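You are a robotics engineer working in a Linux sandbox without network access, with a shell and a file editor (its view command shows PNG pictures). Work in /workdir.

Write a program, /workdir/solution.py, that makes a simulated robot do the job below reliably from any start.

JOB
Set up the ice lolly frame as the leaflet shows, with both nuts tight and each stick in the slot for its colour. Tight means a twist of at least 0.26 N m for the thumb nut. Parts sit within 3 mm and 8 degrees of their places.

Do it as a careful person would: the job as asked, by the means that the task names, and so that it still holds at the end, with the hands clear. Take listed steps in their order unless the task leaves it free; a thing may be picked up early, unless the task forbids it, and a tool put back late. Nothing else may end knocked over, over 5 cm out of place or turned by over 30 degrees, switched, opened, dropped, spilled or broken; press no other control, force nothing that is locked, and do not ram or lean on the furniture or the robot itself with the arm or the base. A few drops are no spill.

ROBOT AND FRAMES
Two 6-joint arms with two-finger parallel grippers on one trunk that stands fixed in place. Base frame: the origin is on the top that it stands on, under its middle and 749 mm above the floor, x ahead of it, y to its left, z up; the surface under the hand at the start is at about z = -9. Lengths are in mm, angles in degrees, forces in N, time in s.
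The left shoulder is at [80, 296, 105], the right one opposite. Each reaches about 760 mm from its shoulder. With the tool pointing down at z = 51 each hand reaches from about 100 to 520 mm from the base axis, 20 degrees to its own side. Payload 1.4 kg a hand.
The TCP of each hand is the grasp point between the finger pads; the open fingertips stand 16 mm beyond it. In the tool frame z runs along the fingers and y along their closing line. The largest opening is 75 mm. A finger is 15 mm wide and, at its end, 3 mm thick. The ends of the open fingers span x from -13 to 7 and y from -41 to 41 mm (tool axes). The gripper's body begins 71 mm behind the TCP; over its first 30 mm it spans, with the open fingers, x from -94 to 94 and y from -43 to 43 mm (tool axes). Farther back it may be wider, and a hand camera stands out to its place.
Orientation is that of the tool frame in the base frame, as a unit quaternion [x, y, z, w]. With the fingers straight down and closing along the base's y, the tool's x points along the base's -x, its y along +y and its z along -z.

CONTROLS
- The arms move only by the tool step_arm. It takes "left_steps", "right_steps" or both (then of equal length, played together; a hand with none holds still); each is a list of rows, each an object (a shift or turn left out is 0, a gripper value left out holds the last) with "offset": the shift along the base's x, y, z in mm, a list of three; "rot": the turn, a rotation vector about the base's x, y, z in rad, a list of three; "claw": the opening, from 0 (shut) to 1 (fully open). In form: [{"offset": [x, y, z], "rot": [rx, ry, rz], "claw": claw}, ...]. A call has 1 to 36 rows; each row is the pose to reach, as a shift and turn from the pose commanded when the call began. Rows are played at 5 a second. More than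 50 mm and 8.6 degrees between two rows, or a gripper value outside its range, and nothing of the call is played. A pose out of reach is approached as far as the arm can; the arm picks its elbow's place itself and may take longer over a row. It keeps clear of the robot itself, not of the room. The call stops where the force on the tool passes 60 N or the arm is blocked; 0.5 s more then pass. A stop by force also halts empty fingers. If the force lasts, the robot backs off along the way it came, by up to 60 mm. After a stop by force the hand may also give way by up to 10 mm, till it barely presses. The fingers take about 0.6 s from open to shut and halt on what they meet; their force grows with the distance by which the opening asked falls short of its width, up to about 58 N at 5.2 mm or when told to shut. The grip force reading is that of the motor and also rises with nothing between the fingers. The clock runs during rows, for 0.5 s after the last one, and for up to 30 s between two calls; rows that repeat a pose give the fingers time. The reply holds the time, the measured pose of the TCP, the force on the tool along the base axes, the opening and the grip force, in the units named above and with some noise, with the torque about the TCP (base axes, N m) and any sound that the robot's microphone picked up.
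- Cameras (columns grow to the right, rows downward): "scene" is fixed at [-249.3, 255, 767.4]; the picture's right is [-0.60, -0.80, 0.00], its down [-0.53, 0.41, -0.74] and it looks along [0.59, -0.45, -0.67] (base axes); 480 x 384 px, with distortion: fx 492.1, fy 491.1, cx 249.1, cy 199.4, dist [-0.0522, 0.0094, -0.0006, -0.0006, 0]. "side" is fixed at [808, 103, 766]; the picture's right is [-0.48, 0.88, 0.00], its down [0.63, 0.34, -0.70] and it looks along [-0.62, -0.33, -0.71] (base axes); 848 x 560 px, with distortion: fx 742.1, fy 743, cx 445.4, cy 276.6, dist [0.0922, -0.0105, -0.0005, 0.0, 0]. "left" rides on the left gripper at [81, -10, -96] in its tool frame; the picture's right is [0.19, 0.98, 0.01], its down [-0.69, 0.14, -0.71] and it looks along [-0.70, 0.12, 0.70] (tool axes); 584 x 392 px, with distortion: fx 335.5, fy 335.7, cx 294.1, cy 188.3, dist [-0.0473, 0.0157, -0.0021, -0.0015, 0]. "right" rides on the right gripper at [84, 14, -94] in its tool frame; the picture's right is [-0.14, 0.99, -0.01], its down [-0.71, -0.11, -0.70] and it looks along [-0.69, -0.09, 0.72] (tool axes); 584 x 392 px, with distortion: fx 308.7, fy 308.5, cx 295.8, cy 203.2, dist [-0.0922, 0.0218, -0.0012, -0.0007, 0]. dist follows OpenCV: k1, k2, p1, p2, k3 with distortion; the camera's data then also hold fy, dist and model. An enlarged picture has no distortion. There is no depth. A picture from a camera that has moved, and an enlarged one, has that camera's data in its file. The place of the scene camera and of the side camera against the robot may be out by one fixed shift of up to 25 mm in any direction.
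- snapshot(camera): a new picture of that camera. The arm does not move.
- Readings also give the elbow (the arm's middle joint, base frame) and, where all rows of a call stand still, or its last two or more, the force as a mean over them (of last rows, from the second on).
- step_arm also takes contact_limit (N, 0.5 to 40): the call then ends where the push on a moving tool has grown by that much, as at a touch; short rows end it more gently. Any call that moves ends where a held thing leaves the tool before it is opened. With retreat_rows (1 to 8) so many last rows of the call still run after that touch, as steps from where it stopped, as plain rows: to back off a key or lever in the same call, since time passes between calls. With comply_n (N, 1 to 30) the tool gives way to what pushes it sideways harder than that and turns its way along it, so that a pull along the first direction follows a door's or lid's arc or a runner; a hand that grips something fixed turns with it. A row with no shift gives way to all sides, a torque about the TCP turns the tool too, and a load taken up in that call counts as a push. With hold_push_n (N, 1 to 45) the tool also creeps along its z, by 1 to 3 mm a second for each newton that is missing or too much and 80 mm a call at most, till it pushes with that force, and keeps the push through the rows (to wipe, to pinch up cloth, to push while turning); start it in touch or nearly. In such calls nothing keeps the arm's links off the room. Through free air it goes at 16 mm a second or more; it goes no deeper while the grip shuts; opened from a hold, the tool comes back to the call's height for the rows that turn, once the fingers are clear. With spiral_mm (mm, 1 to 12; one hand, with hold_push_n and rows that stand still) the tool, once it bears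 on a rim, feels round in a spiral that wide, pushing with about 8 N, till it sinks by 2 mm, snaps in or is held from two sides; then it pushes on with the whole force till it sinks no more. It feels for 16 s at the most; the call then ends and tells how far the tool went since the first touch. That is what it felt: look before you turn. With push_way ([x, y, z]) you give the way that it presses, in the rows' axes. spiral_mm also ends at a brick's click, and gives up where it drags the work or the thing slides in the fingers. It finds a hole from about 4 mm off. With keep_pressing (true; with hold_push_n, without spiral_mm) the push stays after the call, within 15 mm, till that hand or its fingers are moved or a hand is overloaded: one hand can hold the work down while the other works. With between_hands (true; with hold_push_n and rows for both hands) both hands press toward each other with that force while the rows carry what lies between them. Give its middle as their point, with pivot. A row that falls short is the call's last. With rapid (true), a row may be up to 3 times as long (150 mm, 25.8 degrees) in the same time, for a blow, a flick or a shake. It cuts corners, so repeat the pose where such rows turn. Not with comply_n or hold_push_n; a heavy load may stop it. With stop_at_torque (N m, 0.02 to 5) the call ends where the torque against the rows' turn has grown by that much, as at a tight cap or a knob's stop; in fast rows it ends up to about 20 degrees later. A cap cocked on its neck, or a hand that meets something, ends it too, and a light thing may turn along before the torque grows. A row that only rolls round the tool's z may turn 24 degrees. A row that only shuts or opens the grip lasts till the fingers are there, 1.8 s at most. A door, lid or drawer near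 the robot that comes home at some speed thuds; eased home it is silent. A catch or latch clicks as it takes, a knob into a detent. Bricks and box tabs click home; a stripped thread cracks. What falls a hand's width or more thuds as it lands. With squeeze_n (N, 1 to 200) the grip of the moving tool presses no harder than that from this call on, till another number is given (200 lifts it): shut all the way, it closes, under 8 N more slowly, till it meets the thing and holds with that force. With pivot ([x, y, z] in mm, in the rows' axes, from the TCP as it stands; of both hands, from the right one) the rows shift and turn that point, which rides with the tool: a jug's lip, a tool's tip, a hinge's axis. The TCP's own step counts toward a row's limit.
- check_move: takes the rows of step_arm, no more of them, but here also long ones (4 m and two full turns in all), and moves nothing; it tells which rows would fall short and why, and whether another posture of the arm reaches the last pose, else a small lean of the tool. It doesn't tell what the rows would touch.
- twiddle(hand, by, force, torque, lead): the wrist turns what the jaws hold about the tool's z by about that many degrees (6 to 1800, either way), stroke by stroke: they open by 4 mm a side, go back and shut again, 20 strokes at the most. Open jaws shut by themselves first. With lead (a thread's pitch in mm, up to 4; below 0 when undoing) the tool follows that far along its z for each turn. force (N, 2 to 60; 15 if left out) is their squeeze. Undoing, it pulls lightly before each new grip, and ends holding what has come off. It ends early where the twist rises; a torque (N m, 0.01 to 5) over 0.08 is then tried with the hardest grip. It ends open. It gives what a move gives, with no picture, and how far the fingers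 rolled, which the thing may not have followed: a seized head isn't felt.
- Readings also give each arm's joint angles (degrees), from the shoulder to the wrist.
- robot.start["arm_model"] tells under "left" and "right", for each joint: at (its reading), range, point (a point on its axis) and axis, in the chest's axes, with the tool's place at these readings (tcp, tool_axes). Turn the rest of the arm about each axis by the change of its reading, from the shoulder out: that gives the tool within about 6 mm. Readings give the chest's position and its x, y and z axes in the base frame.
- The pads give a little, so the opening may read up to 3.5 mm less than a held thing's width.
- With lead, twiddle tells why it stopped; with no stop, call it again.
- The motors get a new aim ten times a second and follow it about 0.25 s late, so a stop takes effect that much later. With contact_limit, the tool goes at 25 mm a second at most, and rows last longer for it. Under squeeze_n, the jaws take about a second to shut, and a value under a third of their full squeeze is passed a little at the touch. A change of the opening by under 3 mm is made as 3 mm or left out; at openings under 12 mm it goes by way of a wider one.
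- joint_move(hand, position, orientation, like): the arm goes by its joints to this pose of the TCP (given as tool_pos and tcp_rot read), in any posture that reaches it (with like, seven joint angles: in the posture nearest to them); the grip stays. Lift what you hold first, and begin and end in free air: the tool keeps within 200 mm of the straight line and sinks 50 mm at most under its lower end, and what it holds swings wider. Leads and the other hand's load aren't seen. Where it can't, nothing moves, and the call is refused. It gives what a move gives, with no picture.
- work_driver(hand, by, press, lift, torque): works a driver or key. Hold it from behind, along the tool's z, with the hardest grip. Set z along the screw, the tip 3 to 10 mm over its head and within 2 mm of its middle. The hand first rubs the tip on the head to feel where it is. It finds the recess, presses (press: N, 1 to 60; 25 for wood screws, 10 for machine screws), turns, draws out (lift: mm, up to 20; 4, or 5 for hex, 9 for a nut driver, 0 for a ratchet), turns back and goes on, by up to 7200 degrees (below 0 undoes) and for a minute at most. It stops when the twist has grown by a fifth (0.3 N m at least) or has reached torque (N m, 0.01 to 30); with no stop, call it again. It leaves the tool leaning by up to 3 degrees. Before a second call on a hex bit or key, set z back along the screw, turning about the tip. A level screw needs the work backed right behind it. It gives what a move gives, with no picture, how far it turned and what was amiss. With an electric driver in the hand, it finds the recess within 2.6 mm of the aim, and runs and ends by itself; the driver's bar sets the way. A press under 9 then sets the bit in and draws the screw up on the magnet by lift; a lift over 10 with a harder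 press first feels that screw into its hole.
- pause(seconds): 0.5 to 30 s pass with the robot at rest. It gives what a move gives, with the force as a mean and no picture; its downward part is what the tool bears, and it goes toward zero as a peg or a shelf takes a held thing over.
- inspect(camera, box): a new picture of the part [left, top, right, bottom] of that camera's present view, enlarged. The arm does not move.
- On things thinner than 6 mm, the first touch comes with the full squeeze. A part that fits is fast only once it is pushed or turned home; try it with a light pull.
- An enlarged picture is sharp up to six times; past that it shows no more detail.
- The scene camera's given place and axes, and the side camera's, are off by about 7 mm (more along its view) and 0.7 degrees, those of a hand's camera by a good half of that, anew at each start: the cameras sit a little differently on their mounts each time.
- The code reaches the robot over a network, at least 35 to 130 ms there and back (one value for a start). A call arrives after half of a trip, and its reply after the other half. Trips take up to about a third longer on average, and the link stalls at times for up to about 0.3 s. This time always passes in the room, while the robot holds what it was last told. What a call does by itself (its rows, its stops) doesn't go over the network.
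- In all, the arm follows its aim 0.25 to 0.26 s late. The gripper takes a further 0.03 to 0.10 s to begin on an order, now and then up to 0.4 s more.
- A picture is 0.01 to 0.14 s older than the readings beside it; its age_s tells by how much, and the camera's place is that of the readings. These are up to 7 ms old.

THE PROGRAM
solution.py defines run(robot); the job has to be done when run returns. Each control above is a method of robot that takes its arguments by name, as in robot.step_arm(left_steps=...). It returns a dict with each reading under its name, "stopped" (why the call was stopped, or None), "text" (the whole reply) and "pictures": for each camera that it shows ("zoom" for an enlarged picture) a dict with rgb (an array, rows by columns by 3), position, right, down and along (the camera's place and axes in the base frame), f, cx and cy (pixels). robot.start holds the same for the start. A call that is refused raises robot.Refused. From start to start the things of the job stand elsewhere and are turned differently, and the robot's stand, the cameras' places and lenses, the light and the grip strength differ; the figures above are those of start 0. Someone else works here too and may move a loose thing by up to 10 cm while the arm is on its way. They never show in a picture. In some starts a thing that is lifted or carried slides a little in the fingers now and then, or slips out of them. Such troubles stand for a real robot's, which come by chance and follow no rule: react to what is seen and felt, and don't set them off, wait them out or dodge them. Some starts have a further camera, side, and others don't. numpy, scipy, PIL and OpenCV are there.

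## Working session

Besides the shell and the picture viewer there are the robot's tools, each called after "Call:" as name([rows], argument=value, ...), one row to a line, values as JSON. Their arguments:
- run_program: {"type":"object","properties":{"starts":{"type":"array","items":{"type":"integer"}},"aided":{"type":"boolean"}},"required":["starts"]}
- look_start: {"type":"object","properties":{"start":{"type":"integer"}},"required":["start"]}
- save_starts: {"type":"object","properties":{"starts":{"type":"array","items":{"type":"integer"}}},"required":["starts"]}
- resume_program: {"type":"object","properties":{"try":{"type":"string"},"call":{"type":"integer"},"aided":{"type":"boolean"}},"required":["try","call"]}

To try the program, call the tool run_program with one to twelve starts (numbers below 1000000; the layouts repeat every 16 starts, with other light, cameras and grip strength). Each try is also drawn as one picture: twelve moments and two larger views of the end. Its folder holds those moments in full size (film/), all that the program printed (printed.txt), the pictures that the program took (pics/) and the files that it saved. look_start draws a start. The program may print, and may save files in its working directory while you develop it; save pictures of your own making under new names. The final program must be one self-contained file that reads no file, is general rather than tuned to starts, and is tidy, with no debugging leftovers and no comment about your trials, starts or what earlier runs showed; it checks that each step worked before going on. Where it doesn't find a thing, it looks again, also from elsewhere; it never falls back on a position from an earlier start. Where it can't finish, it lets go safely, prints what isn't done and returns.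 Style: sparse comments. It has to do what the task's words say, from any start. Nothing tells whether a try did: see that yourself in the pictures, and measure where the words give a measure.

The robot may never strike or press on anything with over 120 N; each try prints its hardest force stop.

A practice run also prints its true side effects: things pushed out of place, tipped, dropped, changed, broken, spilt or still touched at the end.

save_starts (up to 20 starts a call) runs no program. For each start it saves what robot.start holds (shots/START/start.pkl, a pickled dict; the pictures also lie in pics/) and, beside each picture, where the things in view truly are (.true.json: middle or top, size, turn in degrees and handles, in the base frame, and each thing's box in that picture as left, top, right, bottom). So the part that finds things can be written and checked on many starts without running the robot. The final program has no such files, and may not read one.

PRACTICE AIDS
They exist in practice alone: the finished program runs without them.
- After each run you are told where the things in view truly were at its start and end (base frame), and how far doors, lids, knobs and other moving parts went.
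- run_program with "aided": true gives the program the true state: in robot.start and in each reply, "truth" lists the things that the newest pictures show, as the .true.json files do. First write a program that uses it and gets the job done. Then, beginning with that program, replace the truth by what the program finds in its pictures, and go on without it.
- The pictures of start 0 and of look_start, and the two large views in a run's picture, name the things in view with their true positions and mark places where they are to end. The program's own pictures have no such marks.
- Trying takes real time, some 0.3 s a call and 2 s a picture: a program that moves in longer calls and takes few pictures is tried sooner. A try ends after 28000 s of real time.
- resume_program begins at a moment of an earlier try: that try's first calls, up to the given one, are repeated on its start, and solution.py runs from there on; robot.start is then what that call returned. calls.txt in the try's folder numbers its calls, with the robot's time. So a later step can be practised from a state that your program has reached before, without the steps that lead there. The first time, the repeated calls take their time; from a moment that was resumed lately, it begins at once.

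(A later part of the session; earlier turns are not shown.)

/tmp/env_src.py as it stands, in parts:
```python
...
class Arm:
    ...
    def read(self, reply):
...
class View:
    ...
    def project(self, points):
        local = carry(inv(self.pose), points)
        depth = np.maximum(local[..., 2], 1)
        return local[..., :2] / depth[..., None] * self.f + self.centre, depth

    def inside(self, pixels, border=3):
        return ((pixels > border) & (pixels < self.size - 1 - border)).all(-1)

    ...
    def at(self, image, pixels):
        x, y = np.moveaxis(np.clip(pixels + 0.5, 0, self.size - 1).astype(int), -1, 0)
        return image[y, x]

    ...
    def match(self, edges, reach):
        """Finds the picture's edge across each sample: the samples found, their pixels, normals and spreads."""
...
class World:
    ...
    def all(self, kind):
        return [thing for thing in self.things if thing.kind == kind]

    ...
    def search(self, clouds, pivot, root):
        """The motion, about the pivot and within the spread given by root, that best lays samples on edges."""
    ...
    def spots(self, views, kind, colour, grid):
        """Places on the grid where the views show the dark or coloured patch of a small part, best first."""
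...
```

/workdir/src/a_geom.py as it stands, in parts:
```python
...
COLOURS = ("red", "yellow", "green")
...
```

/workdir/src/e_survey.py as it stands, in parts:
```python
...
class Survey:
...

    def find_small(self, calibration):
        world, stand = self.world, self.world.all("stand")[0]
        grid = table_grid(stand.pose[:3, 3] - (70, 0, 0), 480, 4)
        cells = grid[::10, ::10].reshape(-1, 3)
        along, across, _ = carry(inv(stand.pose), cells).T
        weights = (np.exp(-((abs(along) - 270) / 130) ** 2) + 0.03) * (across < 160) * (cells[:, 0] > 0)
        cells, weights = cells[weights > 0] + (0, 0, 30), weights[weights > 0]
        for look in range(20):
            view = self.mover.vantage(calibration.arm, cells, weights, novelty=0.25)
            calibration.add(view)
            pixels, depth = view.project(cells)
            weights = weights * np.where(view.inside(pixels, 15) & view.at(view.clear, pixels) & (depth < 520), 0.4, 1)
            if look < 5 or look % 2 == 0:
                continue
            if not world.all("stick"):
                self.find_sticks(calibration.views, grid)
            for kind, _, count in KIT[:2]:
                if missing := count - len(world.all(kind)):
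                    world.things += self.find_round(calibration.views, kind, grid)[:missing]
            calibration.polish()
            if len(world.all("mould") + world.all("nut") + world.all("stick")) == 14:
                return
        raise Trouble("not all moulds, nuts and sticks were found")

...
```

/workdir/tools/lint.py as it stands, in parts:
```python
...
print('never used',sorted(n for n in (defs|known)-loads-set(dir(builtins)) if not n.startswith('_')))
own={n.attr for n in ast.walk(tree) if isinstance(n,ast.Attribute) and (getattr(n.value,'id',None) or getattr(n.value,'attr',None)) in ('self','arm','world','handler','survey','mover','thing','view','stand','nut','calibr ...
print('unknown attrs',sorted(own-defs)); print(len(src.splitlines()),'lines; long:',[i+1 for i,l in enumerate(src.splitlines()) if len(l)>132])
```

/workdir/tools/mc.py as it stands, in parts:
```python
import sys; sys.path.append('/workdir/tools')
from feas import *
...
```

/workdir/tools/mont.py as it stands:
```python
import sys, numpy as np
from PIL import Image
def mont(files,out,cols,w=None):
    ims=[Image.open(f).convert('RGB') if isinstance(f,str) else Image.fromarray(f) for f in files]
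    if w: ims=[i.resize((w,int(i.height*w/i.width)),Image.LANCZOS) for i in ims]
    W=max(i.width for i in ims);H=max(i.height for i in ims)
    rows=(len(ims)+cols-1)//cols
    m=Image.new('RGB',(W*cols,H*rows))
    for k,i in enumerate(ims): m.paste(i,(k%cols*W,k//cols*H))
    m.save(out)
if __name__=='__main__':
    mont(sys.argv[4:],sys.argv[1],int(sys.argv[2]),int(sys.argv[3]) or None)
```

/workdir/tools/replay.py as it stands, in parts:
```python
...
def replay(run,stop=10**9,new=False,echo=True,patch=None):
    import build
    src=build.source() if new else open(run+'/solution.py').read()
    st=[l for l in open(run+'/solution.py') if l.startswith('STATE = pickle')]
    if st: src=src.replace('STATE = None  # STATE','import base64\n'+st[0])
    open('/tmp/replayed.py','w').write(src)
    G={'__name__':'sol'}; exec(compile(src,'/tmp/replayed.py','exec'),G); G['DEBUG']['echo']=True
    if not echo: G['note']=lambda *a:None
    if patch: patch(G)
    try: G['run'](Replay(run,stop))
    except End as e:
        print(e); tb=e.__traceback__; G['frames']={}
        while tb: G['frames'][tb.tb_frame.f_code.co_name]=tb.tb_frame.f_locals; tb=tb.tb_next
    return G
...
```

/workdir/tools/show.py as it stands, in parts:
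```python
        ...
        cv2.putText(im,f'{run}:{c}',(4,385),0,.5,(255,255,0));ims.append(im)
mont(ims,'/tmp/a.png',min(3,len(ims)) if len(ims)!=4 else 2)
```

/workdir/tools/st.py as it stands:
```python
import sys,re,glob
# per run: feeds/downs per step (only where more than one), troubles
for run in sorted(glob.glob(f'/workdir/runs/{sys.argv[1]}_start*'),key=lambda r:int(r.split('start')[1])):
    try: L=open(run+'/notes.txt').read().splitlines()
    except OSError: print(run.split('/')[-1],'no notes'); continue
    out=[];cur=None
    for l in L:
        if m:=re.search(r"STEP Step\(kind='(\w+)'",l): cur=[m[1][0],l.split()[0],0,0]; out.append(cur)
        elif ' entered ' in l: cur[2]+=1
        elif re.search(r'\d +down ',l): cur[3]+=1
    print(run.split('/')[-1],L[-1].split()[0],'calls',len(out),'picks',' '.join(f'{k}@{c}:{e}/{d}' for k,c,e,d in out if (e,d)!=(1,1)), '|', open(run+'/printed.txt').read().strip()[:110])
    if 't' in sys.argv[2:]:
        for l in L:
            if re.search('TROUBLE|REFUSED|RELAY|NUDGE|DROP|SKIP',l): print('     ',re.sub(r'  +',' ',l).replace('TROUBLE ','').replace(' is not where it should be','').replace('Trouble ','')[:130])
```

Call:
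run_program(starts=[20,21,26,23,24,28,31,19], aided=true)

```text
start 20: the program ran to its end; ended at 267 s after 139 calls; force stops 0; side effects: none; picture: runs/022_start20/film.png
truly, at the start (base frame, mm): mould stand middle [286.0, -254.0, 53.0], turned -101.0 degrees; mould rack middle [182.0, -247.0, 3.0], turned -111.0 degrees; slotted cover middle [367.0, -284.0, 3.0], turned -100.0 degrees; lolly mould middle [135.0, -48.0, 35.0], turned -112.0 degrees; red stick middle [122.0, -442.0, 52.0], turned -100.0 degrees; lolly mould middle [160.0, 26.0, 35.0], turned -100.0 degrees; yellow stick middle [251.0, -464.0, 52.0], turned -100.0 degrees; lolly mould middle [230.0, -47.0, 35.0], turned -126.0 degrees; green stick middle [187.0, -453.0, 52.0], turned -100.0 degrees; lolly mould middle [255.0, 28.0, 35.0], turned -136.0 degrees; green stick middle [219.0, -459.0, 52.0], turned -100.0 degrees; lolly mould middle [410.0, -59.0, 35.0], turned -131.0 degrees; yellow stick middle [284.0, -470.0, 52.0], turned -100.0 degrees; lolly mould middle [328.0, -1.0, 35.0], turned -92.0 degrees; red stick middle [154.0, -447.0, 52.0], turned -100.0 degrees; thumb nut middle [33.0, -515.0, 6.0], turned -102.0 degrees
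truly, at the end (base frame, mm): mould stand middle [286.0, -254.0, 53.0], turned -101.0 degrees; mould rack middle [224.0, -224.0, 7.0], turned -105.0 degrees; slotted cover middle [367.0, -284.0, 3.0], turned -100.0 degrees; lolly mould middle [135.0, -48.0, 35.0], turned -112.0 degrees; red stick middle [122.0, -442.0, 52.0], turned -100.0 degrees; lolly mould middle [160.0, 26.0, 35.0], turned -100.0 degrees; yellow stick middle [251.0, -464.0, 52.0], turned -100.0 degrees; lolly mould middle [230.0, -47.0, 35.0], turned -126.0 degrees; green stick middle [187.0, -453.0, 52.0], turned -100.0 degrees; lolly mould middle [255.0, 28.0, 35.0], turned -136.0 degrees; green stick middle [219.0, -459.0, 52.0], turned -100.0 degrees; lolly mould middle [410.0, -59.0, 35.0], turned -131.0 degrees; yellow stick middle [284.0, -470.0, 52.0], turned -100.0 degrees; lolly mould middle [328.0, -1.0, 35.0], turned -92.0 degrees; red stick middle [154.0, -447.0, 52.0], turned -100.0 degrees; thumb nut middle [33.0, -515.0, 6.0], turned -102.0 degrees
Stopped: the rack cannot be taken up where it lies. Not done: rack (1), mould (6), cover (1), nut (2), tightening of the nuts (1), stick (6).

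start 21: the program ran to its end; ended at 289 s after 169 calls; force stops 0; side effects: none; picture: runs/022_start21/film.png
truly, at the start (base frame, mm): mould stand middle [307.0, -234.0, 50.0], turned -93.0 degrees; mould rack middle [198.0, -228.0, -2.0], turned -82.0 degrees; slotted cover middle [420.0, -188.0, -2.0], turned -91.0 degrees; lolly mould middle [207.0, -26.0, 31.0], turned -92.0 degrees; red stick middle [222.0, -444.0, 49.0], turned -90.0 degrees; lolly mould middle [323.0, 113.0, 31.0], turned -101.0 degrees; green stick middle [291.0, -444.0, 49.0], turned -90.0 degrees; lolly mould middle [267.0, -18.0, 31.0], turned -71.0 degrees; yellow stick middle [358.0, -443.0, 49.0], turned -90.0 degrees; lolly mould middle [186.0, 58.0, 31.0], turned -93.0 degrees; yellow stick middle [394.0, -443.0, 49.0], turned -90.0 degrees; lolly mould middle [333.0, -21.0, 31.0], turned -90.0 degrees; green stick middle [325.0, -443.0, 49.0], turned -90.0 degrees; lolly mould middle [460.0, 58.0, 31.0], turned -72.0 degrees; red stick middle [254.0, -444.0, 49.0], turned -90.0 degrees; thumb nut middle [232.0, -565.0, 1.0], turned -92.0 degrees
truly, at the end (base frame, mm): mould stand middle [307.0, -234.0, 50.0], turned -92.0 degrees; mould rack middle [307.0, -235.0, 62.0], turned -92.0 degrees; slotted cover middle [420.0, -188.0, -2.0], turned -91.0 degrees; lolly mould middle [207.0, -26.0, 31.0], turned -92.0 degrees; red stick middle [222.0, -444.0, 49.0], turned -90.0 degrees; lolly mould middle [323.0, 113.0, 31.0], turned -101.0 degrees; green stick middle [291.0, -444.0, 49.0], turned -90.0 degrees; lolly mould middle [267.0, -18.0, 31.0], turned -71.0 degrees; yellow stick middle [358.0, -443.0, 49.0], turned -90.0 degrees; lolly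 mould middle [186.0, 58.0, 31.0], turned -93.0 degrees; yellow stick middle [394.0, -443.0, 49.0], turned -90.0 degrees; lolly mould middle [333.0, -21.0, 31.0], turned -90.0 degrees; green stick middle [325.0, -443.0, 49.0], turned -90.0 degrees; lolly mould middle [460.0, 58.0, 31.0], turned -72.0 degrees; red stick middle [254.0, -444.0, 49.0], turned -90.0 degrees; thumb nut middle [232.0, -565.0, 1.0], turned -92.0 degrees
The frame is set up.

start 26: the program ran to its end; ended at 468 s after 229 calls; force stops 0; side effects: none; picture: runs/022_start26/film.png
truly, at the start (base frame, mm): mould stand middle [331.0, -194.0, 57.0], turned -87.0 degrees; mould rack middle [229.0, -206.0, 3.0], turned -81.0 degrees; slotted cover middle [428.0, -185.0, 3.0], turned -85.0 degrees; lolly mould middle [217.0, 3.0, 37.0], turned -85.0 degrees; green stick middle [308.0, -417.0, 56.0], turned -89.0 degrees; lolly mould middle [130.0, 39.0, 37.0], turned -87.0 degrees; yellow stick middle [378.0, -416.0, 56.0], turned -89.0 degrees; lolly mould middle [285.0, 22.0, 37.0], turned -83.0 degrees; red stick middle [237.0, -419.0, 56.0], turned -89.0 degrees; lolly mould middle [401.0, 129.0, 37.0], turned -105.0 degrees; red stick middle [272.0, -418.0, 56.0], turned -89.0 degrees; lolly mould middle [412.0, 25.0, 37.0], turned -90.0 degrees; yellow stick middle [413.0, -415.0, 56.0], turned -89.0 degrees; lolly mould middle [246.0, 121.0, 37.0], turned -83.0 degrees; green stick middle [343.0, -416.0, 56.0], turned -89.0 degrees; thumb nut middle [239.0, -509.0, 6.0], turned -82.0 degrees
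truly, at the end (base frame, mm): mould stand middle [331.0, -194.0, 57.0], turned -87.0 degrees; mould rack middle [332.0, -193.0, 69.0], turned -87.0 degrees; slotted cover middle [428.0, -185.0, 3.0], turned -85.0 degrees; lolly mould middle [217.0, 9.0, 37.0], turned -87.0 degrees; green stick middle [308.0, -417.0, 56.0], turned -89.0 degrees; lolly mould middle [130.0, 39.0, 37.0], turned -87.0 degrees; yellow stick middle [378.0, -416.0, 56.0], turned -89.0 degrees; lolly mould middle [285.0, 22.0, 37.0], turned -83.0 degrees; red stick middle [237.0, -419.0, 56.0], turned -89.0 degrees; lolly mould middle [401.0, 129.0, 37.0], turned -105.0 degrees; red stick middle [272.0, -418.0, 56.0], turned -89.0 degrees; lolly mould middle [412.0, 25.0, 37.0], turned -90.0 degrees; yellow stick middle [413.0, -415.0, 56.0], turned -89.0 degrees; lolly mould middle [246.0, 121.0, 37.0], turned -83.0 degrees; green stick middle [343.0, -416.0, 56.0], turned -89.0 degrees; thumb nut middle [239.0, -509.0, 6.0], turned -82.0 degrees
The frame is set up.

start 23: the program ran to its end; ended at 306 s after 170 calls; force stops 0; side effects: none; picture: runs/022_start23/film.png
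truly, at the start (base frame, mm): mould stand middle [356.0, -208.0, 54.0], turned -87.0 degrees; mould rack middle [223.0, -219.0, -1.0], turned -89.0 degrees; slotted cover middle [448.0, -129.0, -1.0], turned -84.0 degrees; lolly mould middle [217.0, 0.0, 34.0], turned -80.0 degrees; red stick middle [260.0, -430.0, 53.0], turned -84.0 degrees; lolly mould middle [292.0, 138.0, 34.0], turned -103.0 degrees; green stick middle [332.0, -422.0, 53.0], turned -84.0 degrees; lolly mould middle [296.0, 6.0, 34.0], turned -90.0 degrees; yellow stick middle [404.0, -414.0, 53.0], turned -84.0 degrees; lolly mould middle [271.0, 64.0, 34.0], turned -81.0 degrees; yellow stick middle [440.0, -411.0, 53.0], turned -84.0 degrees; lolly mould middle [360.0, 4.0, 34.0], turned -80.0 degrees; green stick middle [368.0, -418.0, 53.0], turned -84.0 degrees; lolly mould middle [332.0, 74.0, 34.0], turned -98.0 degrees; red stick middle [296.0, -426.0, 53.0], turned -84.0 degrees; thumb nut middle [270.0, -540.0, 2.0], turned -84.0 degrees
truly, at the end (base frame, mm): mould stand middle [356.0, -208.0, 54.0], turned -87.0 degrees; mould rack middle [355.0, -208.0, 67.0], turned -87.0 degrees; slotted cover middle [448.0, -129.0, -1.0], turned -84.0 degrees; lolly mould middle [217.0, 0.0, 34.0], turned -80.0 degrees; red stick middle [260.0, -430.0, 53.0], turned -84.0 degrees; lolly mould middle [292.0, 138.0, 34.0], turned -103.0 degrees; green stick middle [332.0, -422.0, 53.0], turned -84.0 degrees; lolly mould middle [296.0, 6.0, 34.0], turned -90.0 degrees; yellow stick middle [404.0, -414.0, 53.0], turned -84.0 degrees; lolly mould middle [271.0, 64.0, 34.0], turned -81.0 degrees; yellow stick middle [440.0, -411.0, 53.0], turned -84.0 degrees; lolly mould middle [360.0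, 4.0, 34.0], turned -80.0 degrees; green stick middle [368.0, -418.0, 53.0], turned -84.0 degrees; lolly mould middle [332.0, 74.0, 34.0], turned -98.0 degrees; red stick middle [296.0, -426.0, 53.0], turned -84.0 degrees; thumb nut middle [270.0, -540.0, 2.0], turned -84.0 degrees
The frame is set up.

start 24: the program ran to its end; ended at 308 s after 173 calls; force stops 0; side effects: none; picture: runs/022_start24/film.png
truly, at the start (base frame, mm): mould stand middle [318.0, -206.0, 49.0], turned -89.0 degrees; mould rack middle [205.0, -213.0, -4.0], turned -82.0 degrees; slotted cover middle [438.0, -159.0, -4.0], turned -85.0 degrees; lolly mould middle [202.0, -14.0, 30.0], turned -92.0 degrees; red stick middle [282.0, -431.0, 48.0], turned -81.0 degrees; lolly mould middle [103.0, -10.0, 30.0], turned -84.0 degrees; green stick middle [350.0, -420.0, 48.0], turned -81.0 degrees; lolly mould middle [272.0, 4.0, 30.0], turned -83.0 degrees; yellow stick middle [419.0, -410.0, 48.0], turned -81.0 degrees; lolly mould middle [206.0, 63.0, 30.0], turned -94.0 degrees; yellow stick middle [453.0, -405.0, 48.0], turned -81.0 degrees; lolly mould middle [348.0, -6.0, 30.0], turned -87.0 degrees; green stick middle [385.0, -415.0, 48.0], turned -81.0 degrees; lolly mould middle [291.0, 84.0, 30.0], turned -72.0 degrees; red stick middle [316.0, -426.0, 48.0], turned -81.0 degrees; thumb nut middle [244.0, -513.0, -1.0], turned -95.0 degrees
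truly, at the end (base frame, mm): mould stand middle [316.0, -206.0, 49.0], turned -89.0 degrees; mould rack middle [316.0, -207.0, 61.0], turned -89.0 degrees; slotted cover middle [438.0, -159.0, -4.0], turned -85.0 degrees; lolly mould middle [202.0, -14.0, 30.0], turned -92.0 degrees; red stick middle [282.0, -431.0, 48.0], turned -81.0 degrees; lolly mould middle [103.0, -10.0, 30.0], turned -84.0 degrees; green stick middle [350.0, -420.0, 48.0], turned -81.0 degrees; lolly mould middle [272.0, 4.0, 30.0], turned -83.0 degrees; yellow stick middle [419.0, -410.0, 48.0], turned -81.0 degrees; lolly mould middle [206.0, 63.0, 30.0], turned -94.0 degrees; yellow stick middle [453.0, -405.0, 48.0], turned -81.0 degrees; lolly mould middle [348.0, -6.0, 30.0], turned -87.0 degrees; green stick middle [385.0, -415.0, 48.0], turned -81.0 degrees; lolly mould middle [291.0, 84.0, 30.0], turned -72.0 degrees; red stick middle [316.0, -426.0, 48.0], turned -81.0 degrees; thumb nut middle [244.0, -513.0, -1.0], turned -95.0 degrees
The frame is set up.

start 28: the program ran to its end; ended at 345 s after 186 calls; force stops 0; side effects: none; picture: runs/022_start28/film.png
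truly, at the start (base frame, mm): mould stand middle [289.0, -250.0, 60.0], turned -98.0 degrees; mould rack middle [204.0, -243.0, 4.0], turned -96.0 degrees; slotted cover middle [393.0, -261.0, 4.0], turned -96.0 degrees; lolly mould middle [156.0, -73.0, 40.0], turned -83.0 degrees; red stick middle [108.0, -449.0, 59.0], turned -98.0 degrees; lolly mould middle [126.0, 31.0, 40.0], turned -94.0 degrees; green stick middle [181.0, -460.0, 59.0], turned -98.0 degrees; lolly mould middle [258.0, -36.0, 40.0], turned -101.0 degrees; yellow stick middle [253.0, -470.0, 59.0], turned -98.0 degrees; lolly mould middle [192.0, 18.0, 40.0], turned -131.0 degrees; yellow stick middle [290.0, -476.0, 59.0], turned -98.0 degrees; lolly mould middle [329.0, -39.0, 40.0], turned -102.0 degrees; green stick middle [217.0, -465.0, 59.0], turned -98.0 degrees; lolly mould middle [325.0, 76.0, 40.0], turned -124.0 degrees; red stick middle [145.0, -455.0, 59.0], turned -98.0 degrees; thumb nut middle [132.0, -547.0, 7.0], turned -127.0 degrees
truly, at the end (base frame, mm): mould stand middle [289.0, -250.0, 60.0], turned -98.0 degrees; mould rack middle [243.0, -249.0, 11.0], turned -98.0 degrees; slotted cover middle [393.0, -261.0, 4.0], turned -96.0 degrees; lolly mould middle [156.0, -73.0, 40.0], turned -83.0 degrees; red stick middle [108.0, -449.0, 59.0], turned -98.0 degrees; lolly mould middle [126.0, 31.0, 40.0], turned -94.0 degrees; green stick middle [181.0, -460.0, 59.0], turned -98.0 degrees; lolly mould middle [258.0, -36.0, 40.0], turned -101.0 degrees; yellow stick middle [253.0, -470.0, 59.0], turned -98.0 degrees; lolly mould middle [192.0, 18.0, 40.0], turned -131.0 degrees; yellow stick middle [290.0, -476.0, 59.0], turned -98.0 degrees; lolly mould middle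 [329.0, -39.0, 40.0], turned -102.0 degrees; green stick middle [217.0, -465.0, 59.0], turned -98.0 degrees; lolly mould middle [325.0, 76.0, 40.0], turned -124.0 degrees; red stick middle [145.0, -455.0, 59.0], turned -98.0 degrees; thumb nut middle [132.0, -547.0, 7.0], turned -127.0 degrees
Stopped: the rack cannot be taken up where it lies. Not done: rack (1), mould (6), cover (1), nut (2), tightening of the nuts (1), stick (6).

start 31: the program ran to its end; ended at 319 s after 172 calls; force stops 0; side effects: none; picture: runs/022_start31/film.png
truly, at the start (base frame, mm): mould stand middle [321.0, 146.0, 54.0], turned -97.0 degrees; mould rack middle [201.0, 157.0, -2.0], turned -99.0 degrees; slotted cover middle [425.0, 136.0, -2.0], turned -97.0 degrees; lolly mould middle [230.0, 366.0, 34.0], turned -80.0 degrees; green stick middle [269.0, -65.0, 52.0], turned -96.0 degrees; lolly mould middle [189.0, 463.0, 34.0], turned -101.0 degrees; yellow stick middle [342.0, -73.0, 52.0], turned -96.0 degrees; lolly mould middle [291.0, 357.0, 34.0], turned -95.0 degrees; red stick middle [197.0, -57.0, 52.0], turned -96.0 degrees; lolly mould middle [322.0, 458.0, 34.0], turned -92.0 degrees; red stick middle [233.0, -61.0, 52.0], turned -96.0 degrees; lolly mould middle [430.0, 346.0, 34.0], turned -110.0 degrees; yellow stick middle [378.0, -77.0, 52.0], turned -96.0 degrees; lolly mould middle [367.0, 384.0, 34.0], turned -97.0 degrees; green stick middle [306.0, -69.0, 52.0], turned -96.0 degrees; thumb nut middle [148.0, -116.0, 1.0], turned -101.0 degrees
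truly, at the end (base frame, mm): mould stand middle [321.0, 146.0, 54.0], turned -97.0 degrees; mould rack middle [321.0, 145.0, 66.0], turned -97.0 degrees; slotted cover middle [425.0, 136.0, -2.0], turned -97.0 degrees; lolly mould middle [230.0, 366.0, 34.0], turned -80.0 degrees; green stick middle [268.0, -65.0, 52.0], turned -96.0 degrees; lolly mould middle [189.0, 463.0, 34.0], turned -101.0 degrees; yellow stick middle [341.0, -73.0, 52.0], turned -96.0 degrees; lolly mould middle [291.0, 357.0, 34.0], turned -95.0 degrees; red stick middle [196.0, -58.0, 52.0], turned -94.0 degrees; lolly mould middle [322.0, 458.0, 34.0], turned -92.0 degrees; red stick middle [233.0, -61.0, 52.0], turned -96.0 degrees; lolly mould middle [430.0, 346.0, 34.0], turned -110.0 degrees; yellow stick middle [377.0, -77.0, 52.0], turned -96.0 degrees; lolly mould middle [367.0, 384.0, 34.0], turned -97.0 degrees; green stick middle [304.0, -69.0, 52.0], turned -96.0 degrees; thumb nut middle [148.0, -116.0, 1.0], turned -101.0 degrees
The frame is set up.

start 19: the program ran to its end; ended at 245 s after 118 calls; force stops 0; side effects: lolly rack was dropped, not set down; picture: runs/022_start19/film.png
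truly, at the start (base frame, mm): mould stand middle [353.0, 108.0, 48.0], turned -106.0 degrees; mould rack middle [227.0, 152.0, -2.0], turned -110.0 degrees; slotted cover middle [446.0, 101.0, -2.0], turned -102.0 degrees; lolly mould middle [246.0, 366.0, 30.0], turned -114.0 degrees; red stick middle [194.0, -61.0, 46.0], turned -104.0 degrees; lolly mould middle [163.0, 368.0, 30.0], turned -127.0 degrees; green stick middle [257.0, -77.0, 46.0], turned -104.0 degrees; lolly mould middle [499.0, 304.0, 30.0], turned -112.0 degrees; yellow stick middle [320.0, -92.0, 46.0], turned -104.0 degrees; lolly mould middle [353.0, 335.0, 30.0], turned -74.0 degrees; yellow stick middle [351.0, -100.0, 46.0], turned -104.0 degrees; lolly mould middle [425.0, 300.0, 30.0], turned -117.0 degrees; green stick middle [288.0, -85.0, 46.0], turned -104.0 degrees; lolly mould middle [414.0, 388.0, 30.0], turned -83.0 degrees; red stick middle [226.0, -69.0, 46.0], turned -104.0 degrees; thumb nut middle [94.0, -75.0, 1.0], turned -116.0 degrees
truly, at the end (base frame, mm): mould stand middle [353.0, 108.0, 48.0], turned -106.0 degrees; mould rack middle [315.0, 169.0, 3.0], turned -109.0 degrees; slotted cover middle [446.0, 101.0, -2.0], turned -102.0 degrees; lolly mould middle [246.0, 366.0, 30.0], turned -114.0 degrees; red stick middle [194.0, -61.0, 46.0], turned -104.0 degrees; lolly mould middle [163.0, 368.0, 30.0], turned -127.0 degrees; green stick middle [257.0, -77.0, 46.0], turned -104.0 degrees; lolly mould middle [499.0, 304.0, 30.0], turned -112.0 degrees; yellow stick middle [320.0, -92.0, 46.0], turned -104.0 degrees; lolly mould middle [351.0, 347.0, 30.0], turned -80.0 degrees; yellow stick middle [351.0, -100.0, 46.0], turned -104.0 degrees; lolly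 mould middle [425.0, 300.0, 30.0], turned -117.0 degrees; green stick middle [288.0, -85.0, 46.0], turned -104.0 degrees; lolly mould middle [414.0, 388.0, 30.0], turned -83.0 degrees; red stick middle [226.0, -69.0, 46.0], turned -104.0 degrees; thumb nut middle [94.0, -75.0, 1.0], turned -116.0 degrees
Stopped: the rack cannot be taken up where it lies. Not done: rack (1), mould (6), cover (1), nut (2), tightening of the nuts (1), stick (6).
```

```bash
cd /workdir; python3 tools/st.py 022 | cut -c1-120; for r in 19 20 21 23 24 26 28 31; do echo == $r; grep "TROUBLE\|DROP\|LIES\|NUDGE\|dragged\| close \|OUT OF\|RELAY" runs/022_start$r/notes.txt | grep -v "Lost the rack" | sed -E 's/  +/ /g; s/\[ /[/g; s/ \]/]/g' | cut -c1-110; done
```

```text
022_start19 118 calls 3 picks r@52:0/0 r@69:0/0 r@115:0/0 | Stopped: the rack cannot be taken up where it lies. Not done
022_start20 139 calls 3 picks r@45:0/0 r@90:0/0 r@136:0/0 | Stopped: the rack cannot be taken up where it lies. Not done
022_start21 169 calls 3 picks r@45:0/0 r@91:0/0 | The frame is set up.
022_start23 170 calls 3 picks r@51:0/0 r@96:0/0 | The frame is set up.
022_start24 173 calls 3 picks r@50:0/0 r@98:0/0 r@143:1/2 | The frame is set up.
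022_start26 229 calls 3 picks r@108:0/0 r@154:0/0 | The frame is set up.
022_start28 186 calls 3 picks r@87:0/0 r@135:0/0 r@183:0/0 | Stopped: the rack cannot be taken up where it lies. Not don
022_start31 172 calls 3 picks r@49:0/0 r@95:0/0 r@142:1/2 | The frame is set up.
== 19
69 close 0.86 [273.89 241.22 -0.32 0.16 0.11 -109.82]
83 DROP rack [341.89 166.49 194.23]
86 LIES [([315.0, 169.0, 3.0], -109.0, 13, [-7.0, 13.0])]
115 close 0.88 [319.83 169.28 4.98 8.58 -12.11 -108.36]
115 TROUBLE Hopeless the rack cannot be taken up where it lies
== 20
58 DROP rack [219.69 -214.6 88.12]
61 LIES [([214.0, -225.0, 3.0], -107.0, 0, [-2.0, 8.0])]
90 close 0.90 [209.39 -223.49 0.04 -0.02 -0.27 -107.77]
104 DROP rack [226.66 -220.83 82.6]
107 LIES [([224.0, -224.0, 7.0], -105.0, 11, [-2.0, 16.0])]
136 close 0.90 [219.97 -222.08 4.1 7.67 -9.56 -104.9]
136 TROUBLE Hopeless the rack cannot be taken up where it lies
== 21
59 DROP rack [191.48 -253.36 89.8]
62 LIES [([182.0, -255.0, -2.0], -75.0, 0, [-7.0, 3.0])]
91 close 0.90 [182.68 -255.56 -0.52 0.3 -0.3 -74.75]
105 DROP rack [226.93 -234.56 126.02]
108 LIES [([221.0, -235.0, -2.0], -82.0, 0, [-7.0, 3.0])]
137 close 0.91 [220.35 -235.01 -0.05 0.08 -0.3 -81.82]
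== 23
64 DROP rack [239.28 -211.38 92.98]
67 LIES [([235.0, -212.0, -1.0], -86.0, 0, [-7.0, 4.0])]
96 close 0.88 [230.29 -216.98 -0.88 0.45 -0.32 -86.37]
108 DROP rack [229.73 -217.15 61.6]
111 LIES [([236.0, -212.0, -1.0], -85.0, 0, [-7.0, 4.0])]
140 close 0.89 [230.69 -216.74 -0.61 0.17 0.02 -85.18]
== 24
65 DROP rack [244.76 -203.37 116.09]
68 LIES [([232.0, -202.0, -4.0], -82.0, 0, [-9.0, 1.0])]
98 close 0.81 [236.59 -203.94 -1.8 0.83 0.25 -81.98]
111 DROP rack [224.78 -242.11 93.9]
114 LIES [([219.0, -228.0, -4.0], -90.0, 0, [-9.0, 1.0])]
143 close 0.90 [224.72 -229.58 -0.04 -0.2 0.13 -90.15]
== 26
71 TROUBLE not all moulds, nuts and sticks were found
122 DROP rack [279.96 -171.45 120.69]
125 LIES [([267.0, -167.0, 9.0], -75.0, 6, [-2.0, 21.0])]
154 close 0.85 [264.47 -170.34 6.84 4.75 -5.29 -75.22]
168 DROP rack [272.2 -168.72 86.19]
171 LIES [([271.0, -165.0, 9.0], -77.0, 7, [-2.0, 21.0])]
200 close 0.81 [266.66 -167.53 6.99 2.82 -4.39 -77.14]
== 28
47 TROUBLE the leaflet was not found
101 DROP rack [220.29 -229.78 72.89]
104 LIES [([206.0, -240.0, 4.0], -95.0, 0, [-1.0, 9.0])]
135 close 0.83 [212.65 -235.55 -0.15 0.04 -0.3 -94.84]
150 DROP rack [249.44 -249.22 135.56]
153 LIES [([243.0, -249.0, 11.0], -98.0, 17, [-1.0, 24.0])]
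183 close 0.86 [250.2 -243.93 6.43 13.21 -13.94 -96.62]
183 TROUBLE Hopeless the rack cannot be taken up where it lies
== 31
63 DROP rack [242.15 114.65 121.77]
66 LIES [([227.0, 115.0, 36.0], -98.0, 13, [-8.0, 80.0])]
95 close 0.88 [230.88 112.02 38.48 -11.67 -9.54 -98.16]
109 DROP rack [253.29 135.11 144.39]
112 LIES [([237.0, 121.0, 17.0], -98.0, 7, [-8.0, 42.0])]
142 close 0.87 [240.54 119.51 20.07 -6.31 -4.15 -98.84]
```

```bash
cd /workdir && awk '$1<=47' runs/022_start28/notes.txt | sed -E 's/  +/ /g; s/\[ /[/g; s/ \]/]/g' | cut -c1-120 | head -50; echo; awk '$1<=71' runs/022_start26/notes.txt | sed -E 's/  +/ /g; s/\[ /[/g; s/ \]/]/g' | grep -v "calib view" | cut -c1-100 | head -40;  awk '$1>71 && $1<110' runs/022_start26/notes.txt | grep "round"
```

```text
9 blue bar 367.08
9 calib view 0 423 0.71 [-0.88 -6.8 22.05 1.68 2.54 1.18]
11 calib view 1 414 0.88 [-15. -22.31 -14.43 0.95 0.24 0.04]
13 calib view 2 336 0.97 [-18.3 21.62 11.95 -0.14 -0.13 -0.19]
15 calib view 3 277 0.96 [-7.35 2.09 -10.88 0.12 -0.5 -0.08]
17 calib view 4 326 0.93 [16.29 -14.19 10.14 0.34 -0.08 0.47]
19 calib view 5 360 0.93 [-14.71 4.52 0.05 0.13 0.02 0.17]
21 calib view 6 204 0.97 [-5.25 -4.02 -1.94 0.05 -0.05 0.33]
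21 large leaflet 0.37 [448.95 -181.25 -0. 0. 0. -95.04]
29 calib view 7 290 0.88 [3.97 -11.05 -7.31 0.5 0.59 0.04]
29 large leaflet 0.39 [459.47 -277.55 -0. 0. -0. -96.5]
35 calib view 8 153 0.97 [-13.69 13.29 -0.52 -0.16 0.06 0.09]
35 large leaflet 0.45 [459.05 -271.09 0. 0. -0. -92.58]
37 calib view 9 206 0.91 [-6.08 -1.69 2.56 0.03 -0.14 -0.4]
37 large leaflet 0.46 [457.47 -275.89 0. 0. -0. -94.05]
41 calib view 10 292 0.88 [-6.13 2.02 -0.53 -0.05 0.8 -0.18]
41 large leaflet 0.43 [457.52 -274.99 0. 0. 0. -93.32]
43 calib view 11 144 0.91 [-19.12 6.19 6.69 -0.23 -0.45 -0.6]
43 large leaflet 0.42 [463.16 -276.16 0. 0. 0. -94.74]
47 calib view 12 225 0.92 [11.18 -7.56 4.71 -0.07 0.01 0.]
47 TROUBLE the leaflet was not found


9 blue bar 311.12
22 large leaflet 0.68 [472.93 -196.04 -0. 0. -0. -85.]
22 large leaflet 0.74 [472.98 -196.02 -0. 0. -0. -85.17]
22 large stand 0.64 [328.55 -196.26 -0.01 0.01 -0. -87.1]
22 large stand 0.66 [328.09 -196.24 -0.01 0.02 -0. -87.12]
22 large cover 0.78 [424.39 -187.39 -0. 0.01 -0.01 -85.26]
22 large cover 0.80 [424.57 -186.46 -0. 0.01 -0.01 -85.21]
42 round mould 0.72 [213.83 1.3]
42 round mould 0.64 [282.77 21.07]
42 round mould 0.61 [409.13 23.39]
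42 round mould 0.68 [126.14 38.97]
42 round mould 0.59 [397.57 127.09]
42 round nut 0.58 [292.1 -501.51]
42 round nut 0.45 [275.75 -625.65]
46 round nut 0.60 [235.26 -510.39]
50 round mould 0.70 [243.54 119.34]
71 TROUBLE not all moulds, nuts and sticks were found
105 round mould 0.61 [410.45  20.6 ]
105 round mould 0.70 [215.08   0.07]
105 round mould 0.66 [284.13  19.33]
105 round mould 0.58 [399.39 124.68]
105 round mould 0.66 [128.19  37.54]
105 round mould 0.62 [244.67 118.89]
105 round nut 0.80 [ 234.09 -511.55]
105 round nut 0.81 [ 289.79 -502.81]
```

```bash
cd /workdir && export OMP_NUM_THREADS=1 && cat > /tmp/t8.py <<'E'
import sys; sys.path.append('/workdir/tools')
from replay import *
from mont import mont
G=replay('/workdir/runs/022_start26',60,echo=False); globals().update({k:v for k,v in G.items() if k!='__name__'})
f=G['frames']['find_small']; cal=f['calibration']; w=f['world']
for c in COLOURS: print(c,w.spots(cal.views,'stick',c,f['grid'])[:8,:2].round(0).tolist())
ims=[]
for v in cal.views:
    p,d=v.project(np.array([[237,-419,80],[272,-418,80],[308,-417,80],[343,-416,80],[378,-416,80],[413,-415,80.]])-(3,2,0))
    if v.inside(p).all():
        hsv=cv2.cvtColor(v.smooth/255,cv2.COLOR_RGB2HSV); print(v.call,v.at(hsv,p).round(2).ravel()); ims.append(v.rgb)
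mont(ims[:6],'/tmp/a.png',3)
E
python3 /tmp/t8.py
```

```text
end
red [[267.0, -419.0], [235.0, -415.0], [127.0, 221.0], [127.0, 233.0], [131.0, 233.0]]
yellow [[411.0, -415.0], [379.0, -427.0], [-65.0, -3.0], [135.0, 173.0], [239.0, -603.0], [275.0, -575.0], [211.0, -599.0], [123.0, 273.0]]
green [[339.0, -415.0], [307.0, -423.0]]
9 [359.35   0.75   0.57   0.05   0.75   0.55 119.52   0.57   0.42 121.26   0.57   0.48  42.68   0.8    0.78  43.36   0.77   0.85]
16 [359.57   0.76   0.95 359.85   0.81   0.82 123.66   0.64   0.59 125.87   0.67   0.57  81.67   0.62   0.62  47.48   0.75   0.99]
28 [359.98   0.76   0.5    1.7    0.74   0.48 118.22   0.57   0.33 114.89   0.59   0.34  41.66   0.88   0.55  41.38   0.84   0.64]
38 [  2.36   0.72   0.51  17.93   0.34   0.24 117.84   0.55   0.38 116.88   0.58   0.44  44.19   0.84   0.8   44.17   0.86   0.9 ]
44 [  0.67   0.72   0.48 359.39   0.76   0.47 120.33   0.57   0.48 120.43   0.55   0.56  44.28   0.86   0.92  44.46   0.88   0.92]
48 [  0.6    0.73   0.5  359.33   0.75   0.48 118.14   0.57   0.36 116.43   0.61   0.35  42.39   0.86   0.64  42.2    0.84   0.69]
54 [ 48.49   0.08   0.42  46.73   0.08   0.46  46.57   0.09   0.43 124.72   0.65   0.58  49.01   0.81   0.81  46.9    0.75   0.96]
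56 [359.12   0.78   0.96 358.88   0.79   0.84  40.96   0.54   0.62 122.8    0.59   0.67  83.55   0.64   0.68  48.26   0.78   1.  ]
60 [ 48.66   0.14   0.14  41.58   0.16   0.16  53.     0.13   0.14 104.96   0.37   0.25  42.91   0.87   0.63  43.56   0.85   0.75]
```

View /tmp/a.png

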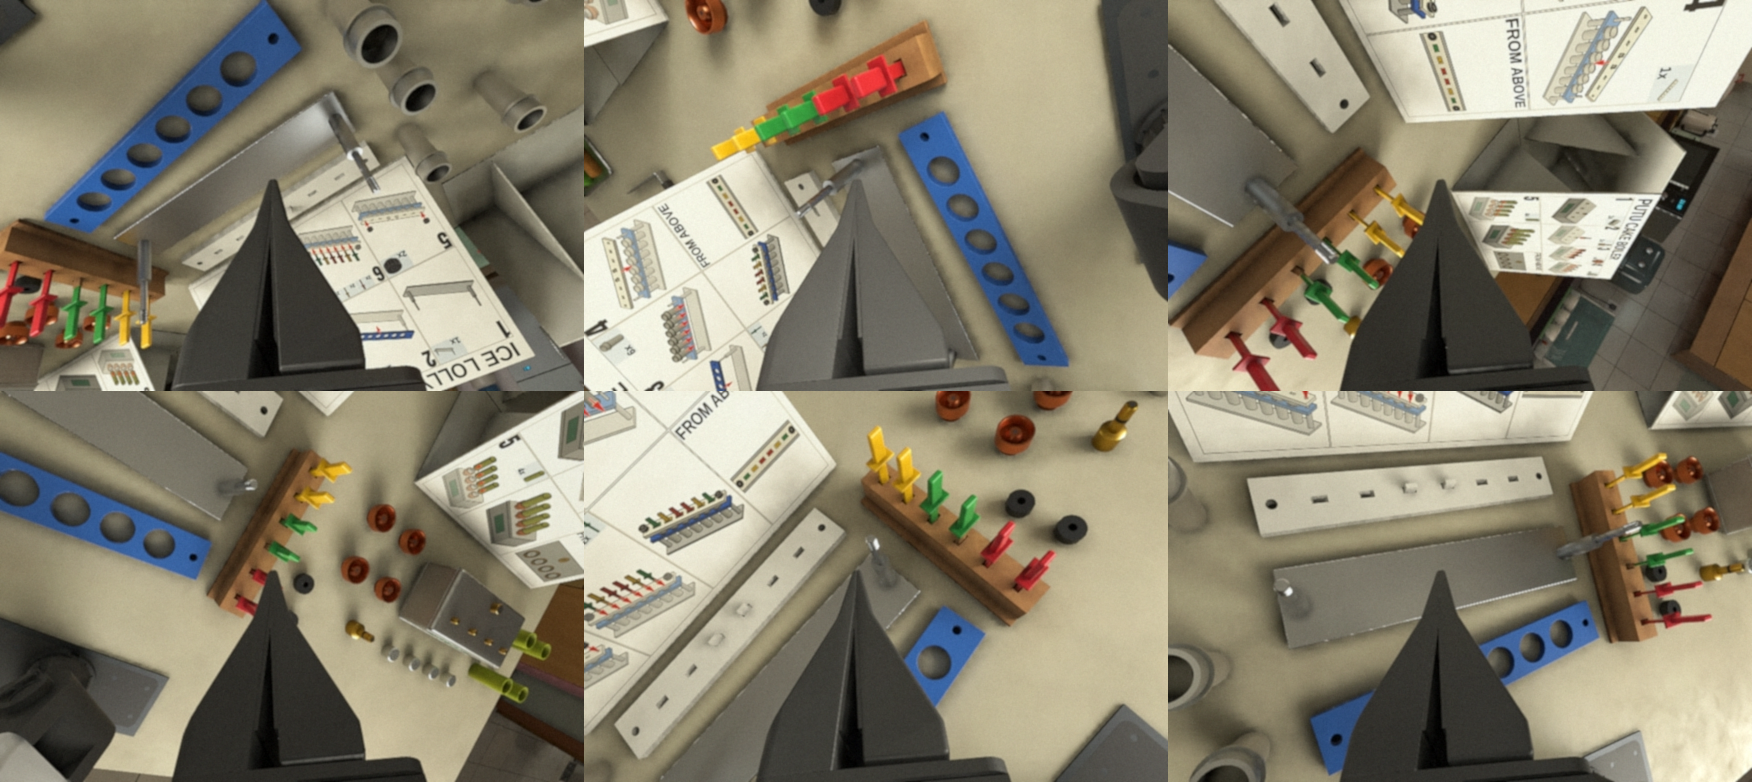

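```bash
cd /workdir && export OMP_NUM_THREADS=1 && cat > tools/ql.py <<'E'
import sys,re,glob,collections,numpy as np
Q=collections.defaultdict(list)
for b in sys.argv[1:]:
  for run in glob.glob(f'/workdir/runs/{b}_start*'):
    try: L=open(run+'/notes.txt').read().splitlines()
    except OSError: continue
    kind='';tag=run.split('/')[-1].replace('_start','_')
    for l in L:
        c=l.split()[0] if l.split() else ''
        if m:=re.search(r"STEP Step\(kind='(\w+)'",l): kind=m[1]
        elif m:=re.match(r'\d+ +(sight|round|large) (?:\w+ )?([a-z]+) ([\d.]+)',l): Q[m[1]+' '+m[2]].append((float(m[3]),tag+':'+c))
        elif m:=re.match(r'\d+ +hold (?:[a-z]+ )?([a-z]+) [\d.]+ \[([^\]]*)\]',l): Q['hold '+m[1]].append((max(map(float,m[2].split())),tag+':'+c))
        elif m:=re.match(r'\d+ +(seated|stand) ([\d.]+)',l): Q[m[1]+' '+kind].append((float(m[2]),tag+':'+c))
        elif m:=re.match(r'\d+ +(nut|measured) ([\d.]+)',l): Q[m[1]].append((float(m[2]),tag+':'+c))
        elif m:=re.match(r'\d+ +stick \w+ stick ([\d.]+)',l): Q['survey stick'].append((float(m[1]),tag+':'+c))
for k in sorted(Q):
    v=sorted(Q[k]); a=np.array([x for x,_ in v]); mid=[(x,t) for x,t in v if .42<x<.68]
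    print(f'{k:14s} n={len(a):4d} med {np.median(a):.2f} <.42:{(a<=.42).sum():3d} .42-.68:{len(mid):3d}',' '.join(f'{x:.2f}@{t}' for x,t in mid[:4]))
E
python3 tools/ql.py 018 020 022
```

```text
hold cover     n= 107 med 0.86 <.42:  0 .42-.68:  5 0.61@020_22:259 0.62@020_22:253 0.63@020_22:249 0.63@020_22:251
hold mould     n= 364 med 0.91 <.42:  0 .42-.68:  0 
hold nut       n= 100 med 0.95 <.42:  0 .42-.68:  1 0.56@020_25:515
hold rack      n=  99 med 0.91 <.42:  0 .42-.68:  0 
hold stick     n= 343 med 0.86 <.42:  0 .42-.68:  0 
large cover    n=  34 med 0.86 <.42:  0 .42-.68:  0 
large leaflet  n=  48 med 0.81 <.42:  3 .42-.68: 12 0.43@022_28:41 0.45@022_28:35 0.46@022_28:37 0.58@020_29:25
large stand    n=  34 med 0.69 <.42:  0 .42-.68: 15 0.61@020_25:27 0.62@020_25:27 0.64@020_29:37 0.64@022_26:22
measured       n= 106 med 0.72 <.42:  0 .42-.68: 31 0.55@020_25:360 0.57@018_11:532 0.59@020_29:431 0.60@020_25:877
nut            n= 218 med 0.93 <.42:  0 .42-.68:  0 
round mould    n= 157 med 0.73 <.42:  0 .42-.68: 25 0.45@018_15:45 0.57@020_26:42 0.58@022_26:105 0.59@022_26:42
round nut      n=  71 med 0.81 <.42:  0 .42-.68: 24 0.45@018_0:42 0.45@022_21:42 0.45@022_26:42 0.46@018_3:45
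seated cover   n=  16 med 0.88 <.42:  3 .42-.68:  0 
seated mould   n=  98 med 0.96 <.42: 12 .42-.68:  0 
seated nut     n=  30 med 0.95 <.42:  9 .42-.68:  0 
seated rack    n=  40 med 0.58 <.42: 20 .42-.68:  0 
seated stick   n=  77 med 0.94 <.42: 14 .42-.68:  1 0.44@020_26:567
sight cover    n=  46 med 0.90 <.42:  1 .42-.68:  0 
sight mould    n= 335 med 0.91 <.42:  1 .42-.68:  1 0.67@020_25:225
sight nut      n=  90 med 0.96 <.42:  0 .42-.68:  0 
sight rack     n= 122 med 0.95 <.42:  3 .42-.68:  1 0.58@018_0:122
sight stick    n= 234 med 0.92 <.42:  0 .42-.68:  3 0.54@020_30:840 0.65@020_30:838 0.67@020_26:616
stand cover    n=  15 med 0.69 <.42:  0 .42-.68:  6 0.55@020_26:394 0.62@020_30:348 0.63@020_25:308 0.66@020_29:520
stand mould    n=  86 med 0.87 <.42:  0 .42-.68:  2 0.60@018_8:200 0.67@020_26:380
stand nut      n=  22 med 0.83 <.42:  0 .42-.68:  1 0.58@020_26:514
stand rack     n=  41 med 0.76 <.42:  0 .42-.68:  3 0.59@018_3:60 0.61@018_15:61 0.63@018_1:57
stand stick    n=  67 med 0.83 <.42:  2 .42-.68:  3 0.50@020_22:432 0.50@020_22:448 0.57@018_4:571
survey stick   n= 150 med 0.77 <.42:  0 .42-.68:  6 0.62@020_26:42 0.63@022_26:105 0.65@022_28:84 0.66@020_26:42
```

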